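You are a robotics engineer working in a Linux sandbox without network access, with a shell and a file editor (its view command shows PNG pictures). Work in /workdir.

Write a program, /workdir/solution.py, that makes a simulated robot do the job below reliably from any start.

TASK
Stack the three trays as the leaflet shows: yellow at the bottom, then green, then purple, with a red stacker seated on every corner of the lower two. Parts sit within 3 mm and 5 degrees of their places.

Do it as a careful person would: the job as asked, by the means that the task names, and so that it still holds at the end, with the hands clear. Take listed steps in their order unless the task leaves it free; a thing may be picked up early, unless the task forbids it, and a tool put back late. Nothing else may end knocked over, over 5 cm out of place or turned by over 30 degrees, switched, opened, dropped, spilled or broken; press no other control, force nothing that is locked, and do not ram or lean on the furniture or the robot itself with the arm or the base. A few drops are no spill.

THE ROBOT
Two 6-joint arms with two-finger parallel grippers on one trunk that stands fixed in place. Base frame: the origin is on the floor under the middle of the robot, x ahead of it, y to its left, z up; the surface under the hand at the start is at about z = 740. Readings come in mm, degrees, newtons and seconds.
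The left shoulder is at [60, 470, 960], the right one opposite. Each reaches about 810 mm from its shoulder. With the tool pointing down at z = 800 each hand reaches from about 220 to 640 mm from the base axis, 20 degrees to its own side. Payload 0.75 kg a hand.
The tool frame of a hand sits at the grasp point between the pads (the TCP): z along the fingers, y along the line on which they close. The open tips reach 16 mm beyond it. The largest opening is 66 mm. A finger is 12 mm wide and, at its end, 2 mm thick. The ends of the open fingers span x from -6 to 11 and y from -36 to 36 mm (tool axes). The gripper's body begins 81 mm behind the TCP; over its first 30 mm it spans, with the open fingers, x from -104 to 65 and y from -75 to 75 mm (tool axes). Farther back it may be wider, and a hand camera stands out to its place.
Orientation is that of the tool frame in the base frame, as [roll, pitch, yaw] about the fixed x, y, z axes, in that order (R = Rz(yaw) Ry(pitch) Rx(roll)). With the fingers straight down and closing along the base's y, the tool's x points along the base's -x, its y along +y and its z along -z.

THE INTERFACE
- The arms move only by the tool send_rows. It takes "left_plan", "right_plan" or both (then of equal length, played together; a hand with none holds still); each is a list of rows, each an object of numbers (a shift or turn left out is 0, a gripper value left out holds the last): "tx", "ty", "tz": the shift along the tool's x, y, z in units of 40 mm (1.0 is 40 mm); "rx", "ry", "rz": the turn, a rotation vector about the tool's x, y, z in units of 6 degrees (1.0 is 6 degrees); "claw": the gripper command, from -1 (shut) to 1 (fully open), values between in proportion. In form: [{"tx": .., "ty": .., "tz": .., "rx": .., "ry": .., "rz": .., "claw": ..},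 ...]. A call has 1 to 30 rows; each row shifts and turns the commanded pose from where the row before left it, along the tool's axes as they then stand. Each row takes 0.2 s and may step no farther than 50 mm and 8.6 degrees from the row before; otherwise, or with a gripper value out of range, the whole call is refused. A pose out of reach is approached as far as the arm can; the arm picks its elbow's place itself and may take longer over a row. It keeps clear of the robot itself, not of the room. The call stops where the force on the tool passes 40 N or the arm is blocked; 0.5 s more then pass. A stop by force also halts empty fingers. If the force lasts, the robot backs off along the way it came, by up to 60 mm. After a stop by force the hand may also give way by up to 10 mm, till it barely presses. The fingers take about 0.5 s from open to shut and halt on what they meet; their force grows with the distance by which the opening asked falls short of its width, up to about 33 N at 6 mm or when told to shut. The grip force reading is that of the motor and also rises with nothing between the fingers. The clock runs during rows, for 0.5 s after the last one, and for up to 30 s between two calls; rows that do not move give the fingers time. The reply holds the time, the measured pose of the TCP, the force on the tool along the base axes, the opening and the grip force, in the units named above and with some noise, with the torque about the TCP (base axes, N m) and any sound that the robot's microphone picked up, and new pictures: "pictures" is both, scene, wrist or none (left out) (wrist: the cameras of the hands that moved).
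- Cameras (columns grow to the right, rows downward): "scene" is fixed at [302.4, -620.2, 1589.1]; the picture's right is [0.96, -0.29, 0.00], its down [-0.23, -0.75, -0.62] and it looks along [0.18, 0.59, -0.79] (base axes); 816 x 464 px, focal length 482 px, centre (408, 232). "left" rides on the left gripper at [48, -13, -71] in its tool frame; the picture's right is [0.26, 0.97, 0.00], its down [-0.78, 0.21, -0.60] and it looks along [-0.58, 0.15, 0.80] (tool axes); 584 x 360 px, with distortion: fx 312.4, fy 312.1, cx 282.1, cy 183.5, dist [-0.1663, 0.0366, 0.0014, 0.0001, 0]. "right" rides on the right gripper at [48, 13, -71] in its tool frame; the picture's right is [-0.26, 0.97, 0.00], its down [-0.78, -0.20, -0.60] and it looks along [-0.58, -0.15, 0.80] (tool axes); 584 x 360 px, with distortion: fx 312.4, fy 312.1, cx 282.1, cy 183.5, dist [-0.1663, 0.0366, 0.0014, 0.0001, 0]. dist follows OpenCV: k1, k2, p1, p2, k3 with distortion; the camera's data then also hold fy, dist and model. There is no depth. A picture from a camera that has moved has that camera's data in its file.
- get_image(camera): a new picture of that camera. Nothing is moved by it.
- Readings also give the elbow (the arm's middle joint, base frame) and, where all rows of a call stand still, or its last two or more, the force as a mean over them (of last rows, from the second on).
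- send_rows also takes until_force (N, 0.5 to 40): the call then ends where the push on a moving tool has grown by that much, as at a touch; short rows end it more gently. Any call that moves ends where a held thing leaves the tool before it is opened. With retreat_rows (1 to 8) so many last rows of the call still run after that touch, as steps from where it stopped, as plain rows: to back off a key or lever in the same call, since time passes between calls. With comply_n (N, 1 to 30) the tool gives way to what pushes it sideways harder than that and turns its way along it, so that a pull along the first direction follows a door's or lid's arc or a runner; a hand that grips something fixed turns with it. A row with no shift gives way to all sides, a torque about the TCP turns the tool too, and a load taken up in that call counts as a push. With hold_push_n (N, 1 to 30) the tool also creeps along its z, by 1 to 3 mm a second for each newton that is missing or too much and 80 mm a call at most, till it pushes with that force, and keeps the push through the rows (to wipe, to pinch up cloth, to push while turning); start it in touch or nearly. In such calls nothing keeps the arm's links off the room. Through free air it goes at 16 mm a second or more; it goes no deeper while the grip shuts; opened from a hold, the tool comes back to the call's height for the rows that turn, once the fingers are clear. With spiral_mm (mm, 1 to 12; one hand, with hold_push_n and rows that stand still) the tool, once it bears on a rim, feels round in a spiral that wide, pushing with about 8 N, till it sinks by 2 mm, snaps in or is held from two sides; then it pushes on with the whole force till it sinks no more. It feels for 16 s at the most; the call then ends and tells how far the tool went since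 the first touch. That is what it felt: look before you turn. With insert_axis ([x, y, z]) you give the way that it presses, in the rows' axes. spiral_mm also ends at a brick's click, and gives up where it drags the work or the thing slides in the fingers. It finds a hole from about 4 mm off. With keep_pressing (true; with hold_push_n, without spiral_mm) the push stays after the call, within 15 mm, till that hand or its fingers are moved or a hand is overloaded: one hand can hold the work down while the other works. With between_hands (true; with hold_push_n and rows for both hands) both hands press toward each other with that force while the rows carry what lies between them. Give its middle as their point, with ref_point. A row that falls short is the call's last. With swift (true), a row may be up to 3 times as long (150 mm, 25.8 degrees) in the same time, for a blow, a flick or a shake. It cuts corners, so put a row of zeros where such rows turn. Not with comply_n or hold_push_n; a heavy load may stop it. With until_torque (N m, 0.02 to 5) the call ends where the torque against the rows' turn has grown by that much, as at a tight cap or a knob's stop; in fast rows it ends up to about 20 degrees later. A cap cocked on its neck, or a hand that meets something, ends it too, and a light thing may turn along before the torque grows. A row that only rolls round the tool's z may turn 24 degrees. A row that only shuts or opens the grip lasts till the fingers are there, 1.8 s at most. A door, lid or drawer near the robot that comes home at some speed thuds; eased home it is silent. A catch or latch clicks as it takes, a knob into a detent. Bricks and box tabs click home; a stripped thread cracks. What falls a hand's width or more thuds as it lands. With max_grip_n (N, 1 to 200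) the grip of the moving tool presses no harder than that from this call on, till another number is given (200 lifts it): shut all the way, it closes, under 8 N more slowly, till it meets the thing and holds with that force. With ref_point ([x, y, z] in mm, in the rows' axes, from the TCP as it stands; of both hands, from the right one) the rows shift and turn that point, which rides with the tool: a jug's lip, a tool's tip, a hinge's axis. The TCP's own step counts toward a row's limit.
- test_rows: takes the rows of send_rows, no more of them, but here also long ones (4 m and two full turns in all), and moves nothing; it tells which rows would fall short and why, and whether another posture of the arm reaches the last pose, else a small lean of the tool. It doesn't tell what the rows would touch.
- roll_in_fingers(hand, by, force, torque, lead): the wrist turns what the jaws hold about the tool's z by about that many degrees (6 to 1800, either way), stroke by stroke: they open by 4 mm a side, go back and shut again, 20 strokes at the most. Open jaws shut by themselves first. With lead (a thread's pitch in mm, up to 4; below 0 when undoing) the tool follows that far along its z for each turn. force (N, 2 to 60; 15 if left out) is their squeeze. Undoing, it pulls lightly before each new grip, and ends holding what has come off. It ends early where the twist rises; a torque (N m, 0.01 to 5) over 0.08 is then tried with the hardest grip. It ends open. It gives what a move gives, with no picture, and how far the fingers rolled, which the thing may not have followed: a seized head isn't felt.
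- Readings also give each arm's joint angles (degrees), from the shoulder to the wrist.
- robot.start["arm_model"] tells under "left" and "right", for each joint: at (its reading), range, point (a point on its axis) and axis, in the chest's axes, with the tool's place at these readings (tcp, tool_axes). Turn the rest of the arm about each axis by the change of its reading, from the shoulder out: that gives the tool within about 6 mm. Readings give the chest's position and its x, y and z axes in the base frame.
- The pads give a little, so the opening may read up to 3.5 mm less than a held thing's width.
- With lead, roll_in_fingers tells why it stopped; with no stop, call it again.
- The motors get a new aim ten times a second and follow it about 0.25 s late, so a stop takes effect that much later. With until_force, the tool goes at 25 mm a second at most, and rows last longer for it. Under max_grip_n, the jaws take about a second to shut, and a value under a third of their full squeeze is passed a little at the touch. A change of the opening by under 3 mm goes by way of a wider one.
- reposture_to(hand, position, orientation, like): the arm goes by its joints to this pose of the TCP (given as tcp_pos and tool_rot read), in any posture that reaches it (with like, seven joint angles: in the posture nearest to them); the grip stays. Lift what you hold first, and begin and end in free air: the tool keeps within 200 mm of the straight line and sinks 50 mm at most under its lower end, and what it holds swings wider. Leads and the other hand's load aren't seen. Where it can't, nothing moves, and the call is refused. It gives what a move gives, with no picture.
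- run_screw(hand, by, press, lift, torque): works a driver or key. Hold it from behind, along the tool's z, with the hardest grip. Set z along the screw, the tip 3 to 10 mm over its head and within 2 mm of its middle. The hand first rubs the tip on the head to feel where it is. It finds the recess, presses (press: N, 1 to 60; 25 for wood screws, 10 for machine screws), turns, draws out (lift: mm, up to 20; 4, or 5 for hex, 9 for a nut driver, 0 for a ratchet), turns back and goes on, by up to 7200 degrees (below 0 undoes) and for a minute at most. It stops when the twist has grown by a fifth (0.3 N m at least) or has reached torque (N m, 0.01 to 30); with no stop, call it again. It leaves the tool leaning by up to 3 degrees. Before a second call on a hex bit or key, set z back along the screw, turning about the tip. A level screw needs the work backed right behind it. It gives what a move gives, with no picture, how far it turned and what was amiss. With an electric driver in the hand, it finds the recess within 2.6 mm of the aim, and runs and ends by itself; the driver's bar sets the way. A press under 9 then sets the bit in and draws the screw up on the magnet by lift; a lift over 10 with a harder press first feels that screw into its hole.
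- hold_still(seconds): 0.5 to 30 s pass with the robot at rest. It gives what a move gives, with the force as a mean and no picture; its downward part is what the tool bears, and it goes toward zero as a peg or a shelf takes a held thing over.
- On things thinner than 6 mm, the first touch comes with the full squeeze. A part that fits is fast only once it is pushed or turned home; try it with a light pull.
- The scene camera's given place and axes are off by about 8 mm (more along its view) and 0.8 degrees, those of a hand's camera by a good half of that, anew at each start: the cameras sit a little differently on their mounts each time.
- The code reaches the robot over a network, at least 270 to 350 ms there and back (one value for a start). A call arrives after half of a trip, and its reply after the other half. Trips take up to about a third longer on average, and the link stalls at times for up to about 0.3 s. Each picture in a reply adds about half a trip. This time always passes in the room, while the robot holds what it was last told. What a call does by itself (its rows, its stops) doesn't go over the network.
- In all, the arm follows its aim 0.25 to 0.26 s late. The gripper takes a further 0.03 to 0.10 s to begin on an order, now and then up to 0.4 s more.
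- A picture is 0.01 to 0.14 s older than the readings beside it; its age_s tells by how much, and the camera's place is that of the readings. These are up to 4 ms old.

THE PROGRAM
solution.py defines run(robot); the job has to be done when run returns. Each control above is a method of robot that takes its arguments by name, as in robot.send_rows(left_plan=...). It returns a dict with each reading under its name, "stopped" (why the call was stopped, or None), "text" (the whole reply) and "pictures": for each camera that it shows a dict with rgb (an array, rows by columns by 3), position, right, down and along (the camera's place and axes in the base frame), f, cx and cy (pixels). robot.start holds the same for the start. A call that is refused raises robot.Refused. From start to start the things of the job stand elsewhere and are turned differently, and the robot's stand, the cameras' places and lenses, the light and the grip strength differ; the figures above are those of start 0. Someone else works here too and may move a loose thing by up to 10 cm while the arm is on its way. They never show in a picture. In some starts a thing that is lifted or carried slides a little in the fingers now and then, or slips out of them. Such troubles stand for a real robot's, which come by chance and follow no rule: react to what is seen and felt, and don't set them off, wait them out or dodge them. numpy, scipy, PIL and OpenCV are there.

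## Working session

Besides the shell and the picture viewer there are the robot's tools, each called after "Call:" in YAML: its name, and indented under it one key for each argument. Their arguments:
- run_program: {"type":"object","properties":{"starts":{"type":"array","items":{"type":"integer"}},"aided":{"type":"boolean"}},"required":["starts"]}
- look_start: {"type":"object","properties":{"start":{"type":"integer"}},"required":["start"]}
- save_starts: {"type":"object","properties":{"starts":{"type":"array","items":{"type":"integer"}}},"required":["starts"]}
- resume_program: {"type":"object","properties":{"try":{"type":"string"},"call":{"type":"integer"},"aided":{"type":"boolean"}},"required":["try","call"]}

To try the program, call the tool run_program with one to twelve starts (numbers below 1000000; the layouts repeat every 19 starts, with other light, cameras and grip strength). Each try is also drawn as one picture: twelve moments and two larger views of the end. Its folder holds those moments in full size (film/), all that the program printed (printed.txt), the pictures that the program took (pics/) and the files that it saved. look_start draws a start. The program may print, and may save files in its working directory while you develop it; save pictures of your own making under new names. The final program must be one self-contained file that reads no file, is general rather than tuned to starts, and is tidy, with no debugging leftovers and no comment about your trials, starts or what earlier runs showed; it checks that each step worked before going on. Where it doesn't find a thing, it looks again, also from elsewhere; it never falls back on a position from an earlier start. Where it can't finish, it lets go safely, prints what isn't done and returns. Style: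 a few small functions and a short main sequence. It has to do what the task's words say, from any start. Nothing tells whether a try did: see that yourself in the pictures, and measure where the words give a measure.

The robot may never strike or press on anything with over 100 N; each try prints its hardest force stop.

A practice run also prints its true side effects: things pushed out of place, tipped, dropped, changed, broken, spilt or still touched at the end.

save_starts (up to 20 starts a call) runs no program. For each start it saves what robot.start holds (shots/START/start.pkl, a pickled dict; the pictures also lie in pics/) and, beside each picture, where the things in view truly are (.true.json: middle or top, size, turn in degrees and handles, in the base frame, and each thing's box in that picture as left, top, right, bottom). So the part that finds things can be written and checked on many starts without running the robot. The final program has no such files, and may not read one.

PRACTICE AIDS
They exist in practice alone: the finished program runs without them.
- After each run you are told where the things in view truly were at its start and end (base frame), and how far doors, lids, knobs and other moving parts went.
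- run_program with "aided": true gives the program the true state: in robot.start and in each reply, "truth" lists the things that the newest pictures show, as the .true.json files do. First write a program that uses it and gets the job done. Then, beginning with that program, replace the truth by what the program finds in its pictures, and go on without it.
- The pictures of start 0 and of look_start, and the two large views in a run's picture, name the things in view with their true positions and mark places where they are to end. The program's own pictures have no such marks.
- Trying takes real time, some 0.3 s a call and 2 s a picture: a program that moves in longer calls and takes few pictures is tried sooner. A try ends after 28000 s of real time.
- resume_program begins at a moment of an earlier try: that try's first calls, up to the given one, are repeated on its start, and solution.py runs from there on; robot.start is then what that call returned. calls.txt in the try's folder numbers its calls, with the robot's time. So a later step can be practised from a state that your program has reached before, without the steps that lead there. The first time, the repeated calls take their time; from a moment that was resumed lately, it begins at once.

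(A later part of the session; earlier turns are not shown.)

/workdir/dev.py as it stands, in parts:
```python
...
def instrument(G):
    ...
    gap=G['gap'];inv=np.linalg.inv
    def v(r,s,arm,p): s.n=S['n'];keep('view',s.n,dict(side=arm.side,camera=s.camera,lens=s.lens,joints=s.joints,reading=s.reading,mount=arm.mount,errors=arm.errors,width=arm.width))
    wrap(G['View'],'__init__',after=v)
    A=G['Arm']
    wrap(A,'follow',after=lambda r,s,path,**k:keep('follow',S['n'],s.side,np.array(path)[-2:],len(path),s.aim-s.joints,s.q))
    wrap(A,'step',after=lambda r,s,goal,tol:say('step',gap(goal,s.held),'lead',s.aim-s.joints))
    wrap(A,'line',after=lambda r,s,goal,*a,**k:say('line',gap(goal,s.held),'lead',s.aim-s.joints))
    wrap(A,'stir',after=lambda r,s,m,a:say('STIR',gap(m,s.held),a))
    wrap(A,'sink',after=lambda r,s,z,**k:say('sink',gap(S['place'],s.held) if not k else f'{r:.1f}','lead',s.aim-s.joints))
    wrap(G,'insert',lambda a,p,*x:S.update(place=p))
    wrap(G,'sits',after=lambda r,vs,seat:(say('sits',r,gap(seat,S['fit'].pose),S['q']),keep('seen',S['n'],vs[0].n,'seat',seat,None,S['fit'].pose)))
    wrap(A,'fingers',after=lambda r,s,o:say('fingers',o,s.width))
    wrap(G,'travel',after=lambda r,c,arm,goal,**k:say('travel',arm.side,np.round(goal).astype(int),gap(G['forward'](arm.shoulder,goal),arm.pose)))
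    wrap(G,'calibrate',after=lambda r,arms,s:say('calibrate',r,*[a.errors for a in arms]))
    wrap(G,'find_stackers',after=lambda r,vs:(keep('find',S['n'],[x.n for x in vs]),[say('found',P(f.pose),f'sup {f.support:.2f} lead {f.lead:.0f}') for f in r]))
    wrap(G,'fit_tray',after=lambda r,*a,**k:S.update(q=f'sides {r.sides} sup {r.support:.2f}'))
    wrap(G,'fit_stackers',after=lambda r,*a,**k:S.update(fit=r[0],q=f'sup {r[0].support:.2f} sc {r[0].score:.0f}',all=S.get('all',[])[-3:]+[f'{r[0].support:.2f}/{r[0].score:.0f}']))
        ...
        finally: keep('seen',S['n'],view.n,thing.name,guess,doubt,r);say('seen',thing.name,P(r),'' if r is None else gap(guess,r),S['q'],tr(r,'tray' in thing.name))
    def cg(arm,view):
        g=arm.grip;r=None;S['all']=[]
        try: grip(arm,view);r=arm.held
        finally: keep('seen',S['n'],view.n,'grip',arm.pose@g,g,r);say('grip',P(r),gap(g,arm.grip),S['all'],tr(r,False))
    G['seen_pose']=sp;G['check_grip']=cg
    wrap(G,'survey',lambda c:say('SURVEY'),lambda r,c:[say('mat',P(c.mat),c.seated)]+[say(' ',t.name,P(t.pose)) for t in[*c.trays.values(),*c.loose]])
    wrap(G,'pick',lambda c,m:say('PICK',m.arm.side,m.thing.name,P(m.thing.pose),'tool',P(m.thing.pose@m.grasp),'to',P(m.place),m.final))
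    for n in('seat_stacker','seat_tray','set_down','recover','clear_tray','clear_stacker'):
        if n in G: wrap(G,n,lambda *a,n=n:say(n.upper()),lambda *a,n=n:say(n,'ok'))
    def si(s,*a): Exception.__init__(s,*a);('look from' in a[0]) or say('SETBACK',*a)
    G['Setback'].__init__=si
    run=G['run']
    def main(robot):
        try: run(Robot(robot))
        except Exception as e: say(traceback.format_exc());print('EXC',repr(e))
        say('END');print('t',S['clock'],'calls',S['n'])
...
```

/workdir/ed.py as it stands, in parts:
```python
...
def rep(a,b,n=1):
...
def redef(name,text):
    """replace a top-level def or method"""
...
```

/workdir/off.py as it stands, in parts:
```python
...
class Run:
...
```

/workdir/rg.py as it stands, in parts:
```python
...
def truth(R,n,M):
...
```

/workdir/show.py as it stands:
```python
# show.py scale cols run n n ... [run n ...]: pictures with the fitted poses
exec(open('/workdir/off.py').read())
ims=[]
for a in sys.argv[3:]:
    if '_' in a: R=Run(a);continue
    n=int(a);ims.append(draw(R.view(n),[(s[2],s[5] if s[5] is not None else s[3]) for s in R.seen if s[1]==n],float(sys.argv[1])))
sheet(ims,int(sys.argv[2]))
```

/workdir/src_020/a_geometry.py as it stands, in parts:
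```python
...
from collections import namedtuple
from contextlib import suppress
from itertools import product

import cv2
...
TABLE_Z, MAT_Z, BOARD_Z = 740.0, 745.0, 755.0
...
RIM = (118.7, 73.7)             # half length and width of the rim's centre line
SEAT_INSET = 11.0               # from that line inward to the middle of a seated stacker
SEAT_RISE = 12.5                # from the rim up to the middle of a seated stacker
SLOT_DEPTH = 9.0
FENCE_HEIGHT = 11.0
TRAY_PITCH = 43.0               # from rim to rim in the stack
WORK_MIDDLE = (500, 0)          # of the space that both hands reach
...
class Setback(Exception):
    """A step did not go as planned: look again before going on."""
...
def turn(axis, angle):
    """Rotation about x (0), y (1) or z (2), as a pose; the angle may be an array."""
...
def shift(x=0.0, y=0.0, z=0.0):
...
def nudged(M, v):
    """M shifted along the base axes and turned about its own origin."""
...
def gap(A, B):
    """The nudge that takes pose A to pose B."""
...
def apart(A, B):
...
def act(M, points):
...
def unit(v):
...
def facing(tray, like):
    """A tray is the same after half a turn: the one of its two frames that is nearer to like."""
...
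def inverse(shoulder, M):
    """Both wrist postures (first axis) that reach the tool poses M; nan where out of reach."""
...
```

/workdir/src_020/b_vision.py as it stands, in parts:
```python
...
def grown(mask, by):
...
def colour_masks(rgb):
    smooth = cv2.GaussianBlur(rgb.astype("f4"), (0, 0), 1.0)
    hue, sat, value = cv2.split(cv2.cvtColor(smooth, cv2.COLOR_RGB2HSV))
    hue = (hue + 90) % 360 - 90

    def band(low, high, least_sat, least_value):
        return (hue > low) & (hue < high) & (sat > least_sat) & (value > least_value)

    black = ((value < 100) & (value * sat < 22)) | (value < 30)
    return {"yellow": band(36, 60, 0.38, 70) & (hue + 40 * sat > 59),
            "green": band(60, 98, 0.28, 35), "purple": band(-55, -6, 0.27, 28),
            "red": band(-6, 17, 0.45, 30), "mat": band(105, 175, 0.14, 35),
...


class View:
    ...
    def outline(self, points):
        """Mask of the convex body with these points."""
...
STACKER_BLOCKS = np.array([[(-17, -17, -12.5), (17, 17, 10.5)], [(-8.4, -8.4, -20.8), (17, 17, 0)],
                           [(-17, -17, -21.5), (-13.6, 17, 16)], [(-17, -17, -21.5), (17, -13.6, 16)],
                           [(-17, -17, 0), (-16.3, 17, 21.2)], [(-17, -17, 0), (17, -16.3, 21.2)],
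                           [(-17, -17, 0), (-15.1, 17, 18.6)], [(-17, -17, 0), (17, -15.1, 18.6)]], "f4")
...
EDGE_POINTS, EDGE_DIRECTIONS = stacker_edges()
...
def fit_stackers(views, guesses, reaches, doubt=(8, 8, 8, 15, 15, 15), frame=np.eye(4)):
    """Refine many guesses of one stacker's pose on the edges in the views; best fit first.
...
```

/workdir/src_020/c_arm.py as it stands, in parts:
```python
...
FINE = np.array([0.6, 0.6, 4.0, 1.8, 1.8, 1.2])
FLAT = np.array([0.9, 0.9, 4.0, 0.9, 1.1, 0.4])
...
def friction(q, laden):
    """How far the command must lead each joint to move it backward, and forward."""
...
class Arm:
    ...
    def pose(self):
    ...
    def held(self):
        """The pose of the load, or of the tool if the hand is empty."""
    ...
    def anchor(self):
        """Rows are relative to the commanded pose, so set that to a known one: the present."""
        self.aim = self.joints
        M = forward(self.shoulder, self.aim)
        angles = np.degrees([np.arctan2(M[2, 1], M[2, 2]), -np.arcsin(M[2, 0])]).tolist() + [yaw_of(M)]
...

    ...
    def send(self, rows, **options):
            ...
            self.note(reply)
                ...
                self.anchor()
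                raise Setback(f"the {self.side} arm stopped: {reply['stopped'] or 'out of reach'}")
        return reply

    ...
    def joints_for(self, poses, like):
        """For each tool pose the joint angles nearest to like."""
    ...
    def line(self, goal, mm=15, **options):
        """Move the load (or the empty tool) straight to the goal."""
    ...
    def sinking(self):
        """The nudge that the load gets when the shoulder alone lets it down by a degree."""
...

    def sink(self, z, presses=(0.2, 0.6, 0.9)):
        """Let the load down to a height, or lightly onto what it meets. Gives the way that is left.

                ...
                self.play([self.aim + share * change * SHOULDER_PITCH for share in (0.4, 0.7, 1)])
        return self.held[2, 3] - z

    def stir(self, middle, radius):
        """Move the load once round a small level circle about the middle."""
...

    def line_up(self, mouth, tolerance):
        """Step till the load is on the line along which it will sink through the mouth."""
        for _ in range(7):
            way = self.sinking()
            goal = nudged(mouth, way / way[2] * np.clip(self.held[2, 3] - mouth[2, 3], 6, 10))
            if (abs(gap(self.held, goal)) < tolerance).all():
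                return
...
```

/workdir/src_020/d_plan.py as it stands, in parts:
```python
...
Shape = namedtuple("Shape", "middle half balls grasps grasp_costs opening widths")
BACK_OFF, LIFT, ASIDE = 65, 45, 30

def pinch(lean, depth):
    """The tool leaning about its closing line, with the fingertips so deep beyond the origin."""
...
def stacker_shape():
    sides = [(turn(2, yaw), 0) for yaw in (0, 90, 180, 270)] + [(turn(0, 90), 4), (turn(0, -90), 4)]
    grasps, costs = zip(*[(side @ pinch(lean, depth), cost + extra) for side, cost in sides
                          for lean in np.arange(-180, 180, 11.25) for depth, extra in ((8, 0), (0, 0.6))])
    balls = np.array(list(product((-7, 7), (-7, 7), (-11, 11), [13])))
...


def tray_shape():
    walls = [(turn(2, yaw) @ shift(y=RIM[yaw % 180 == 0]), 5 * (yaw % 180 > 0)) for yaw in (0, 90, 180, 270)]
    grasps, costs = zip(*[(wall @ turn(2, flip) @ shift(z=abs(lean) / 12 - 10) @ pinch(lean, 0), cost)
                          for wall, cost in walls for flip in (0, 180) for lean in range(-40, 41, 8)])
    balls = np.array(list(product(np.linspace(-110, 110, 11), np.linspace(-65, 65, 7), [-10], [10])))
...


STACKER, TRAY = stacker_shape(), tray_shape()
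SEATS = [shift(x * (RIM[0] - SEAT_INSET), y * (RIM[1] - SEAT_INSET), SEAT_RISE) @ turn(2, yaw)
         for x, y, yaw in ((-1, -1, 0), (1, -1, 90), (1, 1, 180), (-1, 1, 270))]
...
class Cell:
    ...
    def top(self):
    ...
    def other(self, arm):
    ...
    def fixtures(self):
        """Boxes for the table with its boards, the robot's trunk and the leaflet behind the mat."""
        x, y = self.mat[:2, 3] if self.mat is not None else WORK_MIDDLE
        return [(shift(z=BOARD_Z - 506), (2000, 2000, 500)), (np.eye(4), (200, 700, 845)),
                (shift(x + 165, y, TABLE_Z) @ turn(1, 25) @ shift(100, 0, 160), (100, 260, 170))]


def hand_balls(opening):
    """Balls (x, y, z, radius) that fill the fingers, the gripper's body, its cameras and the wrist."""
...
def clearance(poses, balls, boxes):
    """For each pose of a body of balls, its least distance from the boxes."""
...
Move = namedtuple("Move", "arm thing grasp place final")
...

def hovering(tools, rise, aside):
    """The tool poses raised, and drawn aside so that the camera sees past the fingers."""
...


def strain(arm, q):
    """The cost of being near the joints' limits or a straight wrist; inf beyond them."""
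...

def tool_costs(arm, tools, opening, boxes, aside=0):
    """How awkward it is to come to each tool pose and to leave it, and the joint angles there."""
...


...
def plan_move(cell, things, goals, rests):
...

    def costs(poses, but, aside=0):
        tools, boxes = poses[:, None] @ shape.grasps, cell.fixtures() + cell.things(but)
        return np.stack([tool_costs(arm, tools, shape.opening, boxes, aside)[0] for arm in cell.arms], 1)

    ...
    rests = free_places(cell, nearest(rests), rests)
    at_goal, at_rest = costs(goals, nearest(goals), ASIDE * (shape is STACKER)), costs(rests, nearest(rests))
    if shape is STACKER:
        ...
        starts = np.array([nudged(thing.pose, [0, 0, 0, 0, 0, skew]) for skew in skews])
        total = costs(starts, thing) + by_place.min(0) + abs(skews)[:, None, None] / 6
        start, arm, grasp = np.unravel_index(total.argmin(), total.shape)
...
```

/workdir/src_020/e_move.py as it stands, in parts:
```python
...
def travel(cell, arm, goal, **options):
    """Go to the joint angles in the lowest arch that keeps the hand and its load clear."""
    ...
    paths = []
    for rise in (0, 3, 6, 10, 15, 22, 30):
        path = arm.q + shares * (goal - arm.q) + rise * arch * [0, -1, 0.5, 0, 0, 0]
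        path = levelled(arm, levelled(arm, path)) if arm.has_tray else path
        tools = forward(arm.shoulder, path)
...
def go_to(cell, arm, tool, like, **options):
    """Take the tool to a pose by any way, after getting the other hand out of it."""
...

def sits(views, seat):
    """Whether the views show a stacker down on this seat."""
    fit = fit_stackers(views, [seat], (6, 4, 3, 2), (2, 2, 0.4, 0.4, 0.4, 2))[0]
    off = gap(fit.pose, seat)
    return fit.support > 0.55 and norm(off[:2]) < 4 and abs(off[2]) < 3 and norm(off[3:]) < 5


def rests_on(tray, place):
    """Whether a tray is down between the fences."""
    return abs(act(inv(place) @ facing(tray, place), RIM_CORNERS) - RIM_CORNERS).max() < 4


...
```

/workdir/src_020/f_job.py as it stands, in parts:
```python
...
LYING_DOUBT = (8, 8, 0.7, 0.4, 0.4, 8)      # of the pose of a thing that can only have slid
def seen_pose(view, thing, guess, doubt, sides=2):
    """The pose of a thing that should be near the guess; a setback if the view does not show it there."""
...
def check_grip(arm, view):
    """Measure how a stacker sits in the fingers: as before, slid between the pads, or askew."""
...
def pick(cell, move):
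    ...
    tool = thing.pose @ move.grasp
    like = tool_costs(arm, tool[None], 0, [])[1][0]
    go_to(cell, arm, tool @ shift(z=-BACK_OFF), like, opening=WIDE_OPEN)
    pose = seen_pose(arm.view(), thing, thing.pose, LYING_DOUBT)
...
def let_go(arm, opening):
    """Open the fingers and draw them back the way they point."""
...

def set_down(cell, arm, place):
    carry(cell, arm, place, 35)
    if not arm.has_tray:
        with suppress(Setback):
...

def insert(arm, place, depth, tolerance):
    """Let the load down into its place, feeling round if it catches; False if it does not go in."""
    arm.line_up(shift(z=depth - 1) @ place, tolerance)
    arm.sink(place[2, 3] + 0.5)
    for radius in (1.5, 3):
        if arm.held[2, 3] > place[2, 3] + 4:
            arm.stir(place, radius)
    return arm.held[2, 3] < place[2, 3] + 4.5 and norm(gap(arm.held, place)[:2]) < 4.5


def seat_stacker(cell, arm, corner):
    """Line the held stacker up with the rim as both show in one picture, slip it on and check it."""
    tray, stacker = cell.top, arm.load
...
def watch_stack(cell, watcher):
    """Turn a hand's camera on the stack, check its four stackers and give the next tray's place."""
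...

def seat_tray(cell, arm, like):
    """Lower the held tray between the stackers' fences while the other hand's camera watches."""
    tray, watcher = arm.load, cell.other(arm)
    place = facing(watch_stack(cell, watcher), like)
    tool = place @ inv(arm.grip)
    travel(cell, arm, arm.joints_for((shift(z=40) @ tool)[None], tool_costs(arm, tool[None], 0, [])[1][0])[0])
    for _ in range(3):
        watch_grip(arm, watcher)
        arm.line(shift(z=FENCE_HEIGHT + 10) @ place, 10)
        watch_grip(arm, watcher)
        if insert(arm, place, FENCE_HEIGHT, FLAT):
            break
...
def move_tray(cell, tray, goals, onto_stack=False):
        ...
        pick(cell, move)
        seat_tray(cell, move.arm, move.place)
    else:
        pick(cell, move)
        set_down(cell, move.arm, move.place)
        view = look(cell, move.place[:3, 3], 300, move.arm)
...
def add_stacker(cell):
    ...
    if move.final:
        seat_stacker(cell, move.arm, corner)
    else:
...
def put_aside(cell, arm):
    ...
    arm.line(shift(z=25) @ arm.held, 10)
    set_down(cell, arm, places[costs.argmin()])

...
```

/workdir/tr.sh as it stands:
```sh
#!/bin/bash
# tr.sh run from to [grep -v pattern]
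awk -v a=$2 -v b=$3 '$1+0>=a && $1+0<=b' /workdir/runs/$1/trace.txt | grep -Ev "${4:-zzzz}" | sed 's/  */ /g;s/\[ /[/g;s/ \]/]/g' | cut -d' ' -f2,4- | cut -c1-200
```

View /workdir/v/a.png

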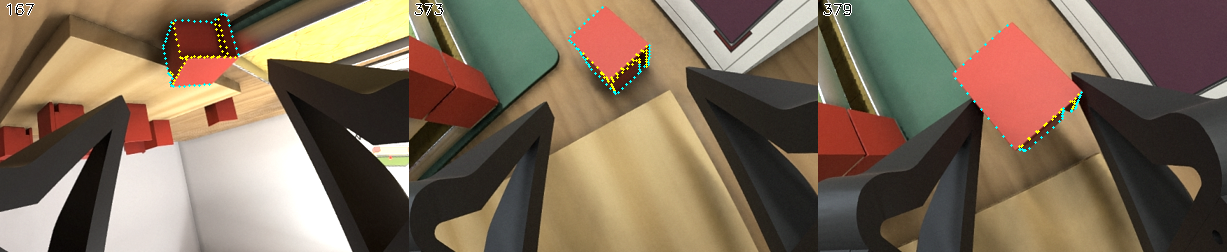

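```bash
cd /workdir && ./tr.sh 020_start16 380 391 | cut -c1-130; ./tr.sh 020_start16 425 427 "travel"| cut -c1-130; python3 - <<'E'
exec(open('/workdir/off.py').read())
R=Run('020_start16')
for n in range(383,391):
    r=R.reply[n];print(n,np.delete(r['right_joint angles'],2),r['right_tcp_pos'],r['right_contact_force'],r['right_gripper_width'])
s=pickle.load(open('shots/0/start.pkl','rb'));print(s['arm_model']['right']['range'])
E
python3 show.py 0.8 2 020_start16 379 387
```

```text
384 line [-0.5 0.1 -3. -0.1 0.1 0.2] lead [0. -3.4 -0.6 0. 0. 0.4]
384 SET_DOWN
386 travel right [45 30 116 -67 -19 -133] [18.2 0.4 30.2 2.6 -2.6 -1.5]
387 SETBACK the stacker does not show in the fingers
387 grip None [0. 0. 0. 0. -0. -0.] ['0.08/-162', '0.03/-82', '0.40/-48'] 
388 STOPPED stopped in row 4 (right hand): the force on the tool passed its limit at 42 N (the readings are from after the stop); 
389 SETBACK the right arm stopped: stopped in row 4 (right hand): the force on the tool passed its limit at 42 N (the readings are
390 TEXT heard: thud
390 fingers 50 50.4
391 line [0.2 1.3 1. 0.4 0.1 -0.3] lead [-0.3 -2.1 0.3 -0.5 -0.5 0.4]
391 recover ok
391 SURVEY
427 found [557.3 -104.7 824.2] y88.9 t1.6 sup 0.72 lead 43
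427 found [427.7 -106.5 829.2] y-3.9 t20.5 sup 0.71 lead 77
427 found [563.8 108. 823.1] y176.9 t3.6 sup 0.49 lead 30
427 found [366. -79.4 763.7] y-62.3 t0.5 sup 0.72 lead 39
427 sits True [-1.6 0.5 1.2 -0. 0. -0.] sup 0.68 sc 4
427 sits False [-2.7 -2. 0.5 0.4 -0.3 -0.6] sup 0.31 sc -147
427 sits True [-1.6 -1.7 0.2 -0.2 -0.1 -0.4] sup 0.62 sc 28
427 mat [548. 12. 745.] y90.0 t0.0 {0, 1}
427 purple tray [435.2 305.9 774.7] y88.4 t0.4
427 green tray [499.3 4. 809.1] y88.4 t0.4
427 yellow tray [507.4 2.6 765.5] y90.0 t0.5
427 stacker [427.7 -106.5 829.2] y-3.9 t20.5
427 stacker [366. -79.4 763.7] y-62.3 t0.5
427 PICK right stacker [427.7 -106.5 829.2] y-3.9 t20.5 tool [429.5 -108.3 837.2] y178.6 t166.3 to [433.6 -102. 820.8] y-1.6 t0.4 
383 [ 19.   62.5  45.9  41.8  45.9 109.7] [668.3, -159.3, 805.2] [2.9, 1.0, 3.1] 44.5
384 [ 19.   60.6  45.5  40.3  47.9 111.9] [668.0, -159.0, 827.3] [-0.8, 0.6, -5.9] 44.5
385 [ 36.4  10.2 106.5 -31.8   3.1 -43.9] [509.5, -145.9, 1012.4] [9.1, 8.8, -2.4] 44.5
386 [  44.6   26.4  116.2  -67.5  -21.1 -132.7] [372.3, -68.6, 832.8] [-0.1, -8.5, 23.5] 33.3
387 [  44.6   26.4  116.1  -67.5  -21.2 -132.8] [371.9, -68.3, 832.7] [0.7, -8.5, 23.9] 33.3
388 [  44.6   27.2  116.2  -60.1  -22.7 -141.3] [375.7, -64.2, 833.9] [3.1, 1.8, 1.4] 33.3
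389 [  44.4   27.2  116.1  -59.7  -22.7 -141.7] [377.9, -64.8, 834.4] [3.3, 2.1, 5.2] 33.3
390 [  44.6   27.2  116.1  -59.6  -23.1 -142.4] [376.0, -62.9, 835.6] [-0.8, -0.1, 8.2] 50.4
[[-175.0, 175.0], [-104.0, 70.0], [0.0, 0.0], [2.0, 178.0], [-175.0, 175.0], [-105.0, 126.0], [-175.0, 175.0]]
```

View /workdir/v/a.png

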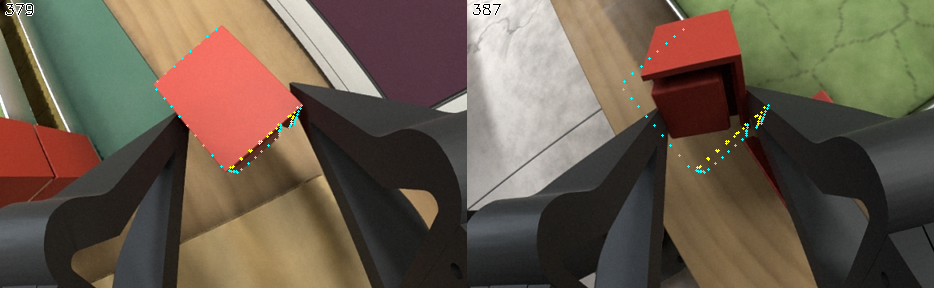

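```bash
cd /workdir && python3 - <<'E'
from ed import *
rep("TRAY_PITCH = 43.0","TRAY_PITCH = 44.0")
rep("SEAT_INSET = 11.0 ","SEAT_INSET = 11.3 ")
# A
rep('''set that to a known one: the present."""
        self.aim = self.joints
''','''set that to a known one that holds the arm here."""
        self.aim = self.joints + np.mean(friction(self.q, self.has_tray), 0)
''')
rep('''                raise Setback(f"the {self.side} arm stopped: {reply['stopped'] or 'out of reach'}")''',
'''            if reply["stopped"]:
                raise Setback(reply["stopped"])''')
# B
rep('''"""Boxes for the table with its boards, the robot's trunk and the leaflet behind the mat."""''','''"""Boxes for the table with its boards, the trunk, the leaflet behind the mat and side walls."""''')
rep("""(100, 260, 170))]""","""(100, 260, 170)),
                (shift(y=1140), (2000, 500, 2000)), (shift(y=-1140), (2000, 500, 2000))]""")
# C
rep("[(turn(0, 90), 4), (turn(0, -90), 4)]","[(turn(0, 90), 8), (turn(0, -90), 8)]")
rep("((8, 0), (0, 0.6))","((8, 0), (1, 2))")
rep("abs(skews)[:, None, None] / 6","abs(skews)[:, None, None]")
rep("""pinch(lean, 0), cost)
""","""pinch(lean, 0), cost + abs(lean) / 12)
""")
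rep("5 * (yaw % 180 > 0)","30 * (yaw % 180 > 0)")
redef("hovering",'''
def hovering(tools, rise, peering=False):
    """The tool poses raised; if peering, so that the camera sees past the fingers where they were."""
    tools = shift(z=rise) @ tools
    if peering:
        tools[..., :2, 3] += rise * tools[..., :2, :3] @ TOWARD_CAMERA - ASIDE * unit(tools[..., :2, 0])
    return tools
''')
rep("BACK_OFF, LIFT, ASIDE = 65, 45, 30","BACK_OFF, LIFT, ASIDE = 65, 45, 38\nTOWARD_CAMERA = np.array([0.56, 0, -0.83])      # from the fingertips, in the tool's axes")
redef("tool_costs",'''
def tool_costs(arm, tools, opening, boxes, peering=False):
    """How awkward it is to come to each tool pose and to leave it, and the joint angles there."""
    costs, joints = np.full(tools.shape[:-2], np.inf), np.zeros(tools.shape[:-2] + (6,))
    steep = tools[..., 2, 2] < -0.5
    tools = tools[steep]
    stations = np.array([tools, tools @ shift(z=-BACK_OFF), hovering(tools, LIFT, peering)])
    q = inverse(arm.shoulder, stations)
    effort = np.where(np.ptp(q, axis=1).max(-1) < 50, strain(arm, q).max(1), np.inf)
    joints[steep], effort = q[effort.argmin(0), 0, np.arange(len(tools))], effort.min(0)
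    reached = np.isfinite(effort)
    room = clearance(tools[reached], hand_balls(opening), boxes)
    effort[reached] += np.where(room > -1, 3 * np.clip(1 - room / 5, 0, 2) ** 2, np.inf)
    costs[steep] = effort + 20 * (1 + tools[:, 2, 2]) ** 2
    return costs, joints


def posture(arm, tool):
    """The least awkward joint angles for a tool pose."""
    q = np.nan_to_num(inverse(arm.shoulder, np.array([tool, tool @ shift(z=-BACK_OFF)])))
    return q[np.minimum(strain(arm, q), 99).sum(1).argmin(), 0]
''')
rep("def costs(poses, but, aside=0):","def costs(poses, but, peering=False):")
rep("shape.opening, boxes, aside)[0]","shape.opening, boxes, peering)[0]")
rep("ASIDE * (shape is STACKER))","shape is STACKER)")
rep("""    like = tool_costs(arm, tool[None], 0, [])[1][0]
    go_to(cell, arm, tool @ shift(z=-BACK_OFF), like, opening""","""    go_to(cell, arm, tool @ shift(z=-BACK_OFF), posture(arm, tool), opening""")
redef("carry",'''
def carry(cell, move, rise, peering=False):
    """Bring the load to so high above its place."""
    arm = move.arm
    go_to(cell, arm, hovering(move.place @ inv(arm.grip), rise, peering), posture(arm, move.place @ move.grasp))
''')
rep("""def set_down(cell, arm, place):
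    carry(cell, arm, place, 35)
""","""def set_down(cell, move):
    arm, place = move.arm, move.place
    carry(cell, move, 35)
""")
rep("set_down(cell, move.arm, move.place)","set_down(cell, move)",3)
rep("set_down(cell, arm, places[costs.argmin()])","set_down(cell, Move(arm, thing, inv(arm.grip), places[costs.argmin()], False))")
rep("seat_stacker(cell, move.arm, corner)","seat_stacker(cell, move, corner)")
rep("seat_tray(cell, move.arm, move.place)","seat_tray(cell, move)")
rep("""def seat_tray(cell, arm, like):""","def seat_tray(cell, move):")
rep("""    tray, watcher = arm.load, cell.other(arm)
    place = facing(watch_stack(cell, watcher), like)
    tool = place @ inv(arm.grip)
    travel(cell, arm, arm.joints_for((shift(z=40) @ tool)[None], tool_costs(arm, tool[None], 0, [])[1][0])[0])
""","""    arm, tray, watcher = move.arm, move.thing, cell.other(move.arm)
    place = facing(watch_stack(cell, watcher), move.place)
    above = hovering(place @ move.grasp, 40)
    travel(cell, arm, arm.joints_for(above[None], posture(arm, move.place @ move.grasp))[0])
""")
# travel
rep("""    for rise in (0, 3, 6, 10, 15, 22, 30):
        path = arm.q + shares * (goal - arm.q) + rise * arch * [0, -1, 0.5, 0, 0, 0]
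""","""    for rise, wait in product((0, 3, 6, 10, 15, 22, 30), (0, 0.2)):
        progress = np.clip((shares - wait) / (1 - 2 * wait), 0, 1)
        path = arm.q + progress * (goal - arm.q) + rise * arch * [0, -1, 0.3, 0, 0, 0]
""")
# D
rep('''    def line_up(self, mouth, tolerance):
        """Step till the load is on the line along which it will sink through the mouth."""
        for _ in range(7):
            way = self.sinking()
            goal = nudged(mouth, way / way[2] * np.clip(self.held[2, 3] - mouth[2, 3], 6, 10))
''','''    def above(self, mouth, height):
        """The pose, so much higher, from which the load would sink through the mouth."""
        way = self.sinking()
        return nudged(mouth, way / way[2] * height)

    def line_up(self, mouth, tolerance):
        """Step till the load is about to sink through the mouth."""
        for _ in range(7):
            goal = self.above(mouth, np.clip(self.held[2, 3] - mouth[2, 3], 3, 6))
''')
redef("insert",'''
def insert(arm, place, depth, tolerance):
    """Let the load down into its place, feeling round if it catches; False if it does not go in."""
    arm.line_up(shift(z=depth) @ place, tolerance)
    arm.sink(place[2, 3] + 1, presses=[0.1])
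    for radius in (1.5, 2.5):
        if arm.held[2, 3] > place[2, 3] + 6:
            arm.stir(place, radius)
    if arm.held[2, 3] > place[2, 3] + 3:
        arm.sink(place[2, 3] + 1, presses=[0.4])
    return arm.held[2, 3] < place[2, 3] + 5 and norm(gap(arm.held, place)[:2]) < 4
''')
rep("def sink(self, z, presses=(0.2, 0.6, 0.9)):","def sink(self, z, presses):")
rep(" Gives the way that is left.","")
rep("""        return self.held[2, 3] - z
""","")
rep("""SLOT_DEPTH = 9.0
FENCE_HEIGHT = 11.0
""","""MOUTH = 12.0                    # so high above its place, a stacker or a tray is about to enter it
""")
rep("def insert(arm, place, depth, tolerance)","def insert(arm, place, tolerance)")
rep("shift(z=depth) @ place, tol","shift(z=MOUTH) @ place, tol")
rep("insert(arm, place, FENCE_HEIGHT, FLAT)","insert(arm, place, FLAT)")
rep("arm.line(shift(z=FENCE_HEIGHT + 10) @ place, 10)","arm.line(arm.above(shift(z=MOUTH) @ place, 8), 10)")
redef("seat_stacker",'''
def peer_at_rim(cell, move):
    """Hold the stacker above its seat and measure in one picture how it is held and where the rim is."""
    for rise in (LIFT, 2 * LIFT):
        carry(cell, move, rise, peering=True)
        view = move.arm.view()
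        check_grip(move.arm, view)
        with suppress(Setback):
            return seen_pose(view, cell.top, cell.top.pose, LYING_DOUBT)
    raise Setback(f"the {cell.top.name} is not where it should be")


def seat_stacker(cell, move, corner):
    """Line the held stacker's slot up with the rim, slip it on and check that it sits."""
    arm, tray = move.arm, cell.top
    for _ in range(4):
        rim = peer_at_rim(cell, move)
        arm.line(arm.above(shift(z=MOUTH) @ rim @ SEATS[corner], 5))
        view = arm.view()
        check_grip(arm, view)
        seat = seen_pose(view, tray, rim, (0.5, 0.5, 0.2, 0.1, 0.1, 0.15), sides=0) @ SEATS[corner]
        if insert(arm, seat, FINE):
            break
        arm.line(shift(z=25) @ arm.held, 8)
    else:
        raise Setback("the stacker does not go onto the rim")
    let_go(arm, STACKER.opening)
    view = arm.view()
    if not sits([view], seen_pose(view, tray, rim, (3, 3, 0.7, 0.4, 0.4, 2), sides=0) @ SEATS[corner]):
        raise Setback("the stacker does not sit on its corner")
    cell.loose.remove(move.thing)
    cell.seated.add(corner)
''')
# E
rep("((value < 100) & (value * sat < 22))","((value < 135) & (value * sat < 22))")
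redef("sits",'''
def sits(views, seat):
    """Whether the views show a stacker down on this seat; outlines against one beneath it do not count."""
    views, corners = [copy(view) for view in views], act(seat, EDGE_POINTS)
    for view in views if seat[2, 3] > BOARD_Z + TRAY_PITCH else ():
        beneath = grown(view.outline(corners - [0, 0, TRAY_PITCH]), 3) & grown(~view.outline(corners), 1)
        view.blind = view.blind | grown(~grown(~(beneath & view.mask["red"]), 1), 4)
    fit = fit_stackers(views, [seat], (6, 4, 3, 2), (2, 2, 0.4, 0.4, 0.4, 2))[0]
    off = gap(fit.pose, seat)
    return fit.support > 0.55 and norm(off[:2]) < 4 and abs(off[2]) < 3 and norm(off[3:]) < 5
''')
rep("from contextlib import suppress\n","from contextlib import suppress\nfrom copy import copy\n")
s=open('dev.py').read()
s=s.replace("gap(S['place'],s.held) if not k else f'{r:.1f}'","gap(S['place'],s.held) if len(k['presses'])==1 else f'{s.held[2,3]-z:.1f}'")
open('dev.py','w').write(s)
E
cat > t11.py <<'E'
# features of the seat check over recorded runs
exec(open('/workdir/rg.py').read().split("if __name__")[0])
def sil(v,P): return np.any([v.outline(act(P,np.array(list(product(*b.T))))) for b in STACKER_BLOCKS],0)
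rows=[]
for d in sorted(sum((glob.glob('runs/'+a) for a in sys.argv[1:]),[])):
    R=Run(d[5:])
    for s in R.seen:
        if s[2]!='seat': continue
        v=R.view(s[1]);seat=s[3];t=truth(R,s[1],seat)
        k=v.lens[0]/apart(seat,v.camera);S=sil(v,seat);U=S|sil(v,shift(z=-44)@seat) if seat[2,3]>800 else S
        din=cv2.distanceTransform(S.astype('u1'),cv2.DIST_L2,3)/k;dout=cv2.distanceTransform((~S).astype('u1'),cv2.DIST_L2,3)/k
        food=v.outline(act(seat,np.array([(-9,-9,-12.5),(60,-9,-12.5),(60,60,-12.5),(-9,60,-12.5)])))
        du=cv2.distanceTransform((~(S|(U&~food))).astype('u1'),cv2.DIST_L2,3)/k
        a=(din>2.5)&~v.blind;b=(du>3)&(dout<8)&~v.blind
        rows.append((t['tilt'] if t and norm(t['centre']-seat[:3,3])<22 else -1,d[6:],s[1],int(seat[2,3]>800),round(k,1),round(1-v.mask['red'][a].mean(),2) if a.any() else -1,round(v.mask['red'][b].mean(),2) if b.any() else -1,bool(sits([v],seat))))
ok=[r for r in rows if 0<=r[0]<4];print(len(ok),sum(r[-1] for r in ok),np.percentile([r[5:7] for r in ok],[50,90,97],axis=0))
for r in rows:
    if not 0<=r[0]<4 or r[5]>.1 or r[6]>.05: print(*r)
E
python3 t11.py '020*'
```

```text
184 176 [[0.01 0.  ]
 [0.05 0.  ]
 [0.07 0.01]]
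22 20_start1 249 0 2.3 0.0 0.03 False
22 20_start1 279 0 1.0 0.03 0.02 False
20 20_start16 399 1 1.2 0.06 0.39 False
0 20_start2 199 0 0.7 0.03 0.07 True
```

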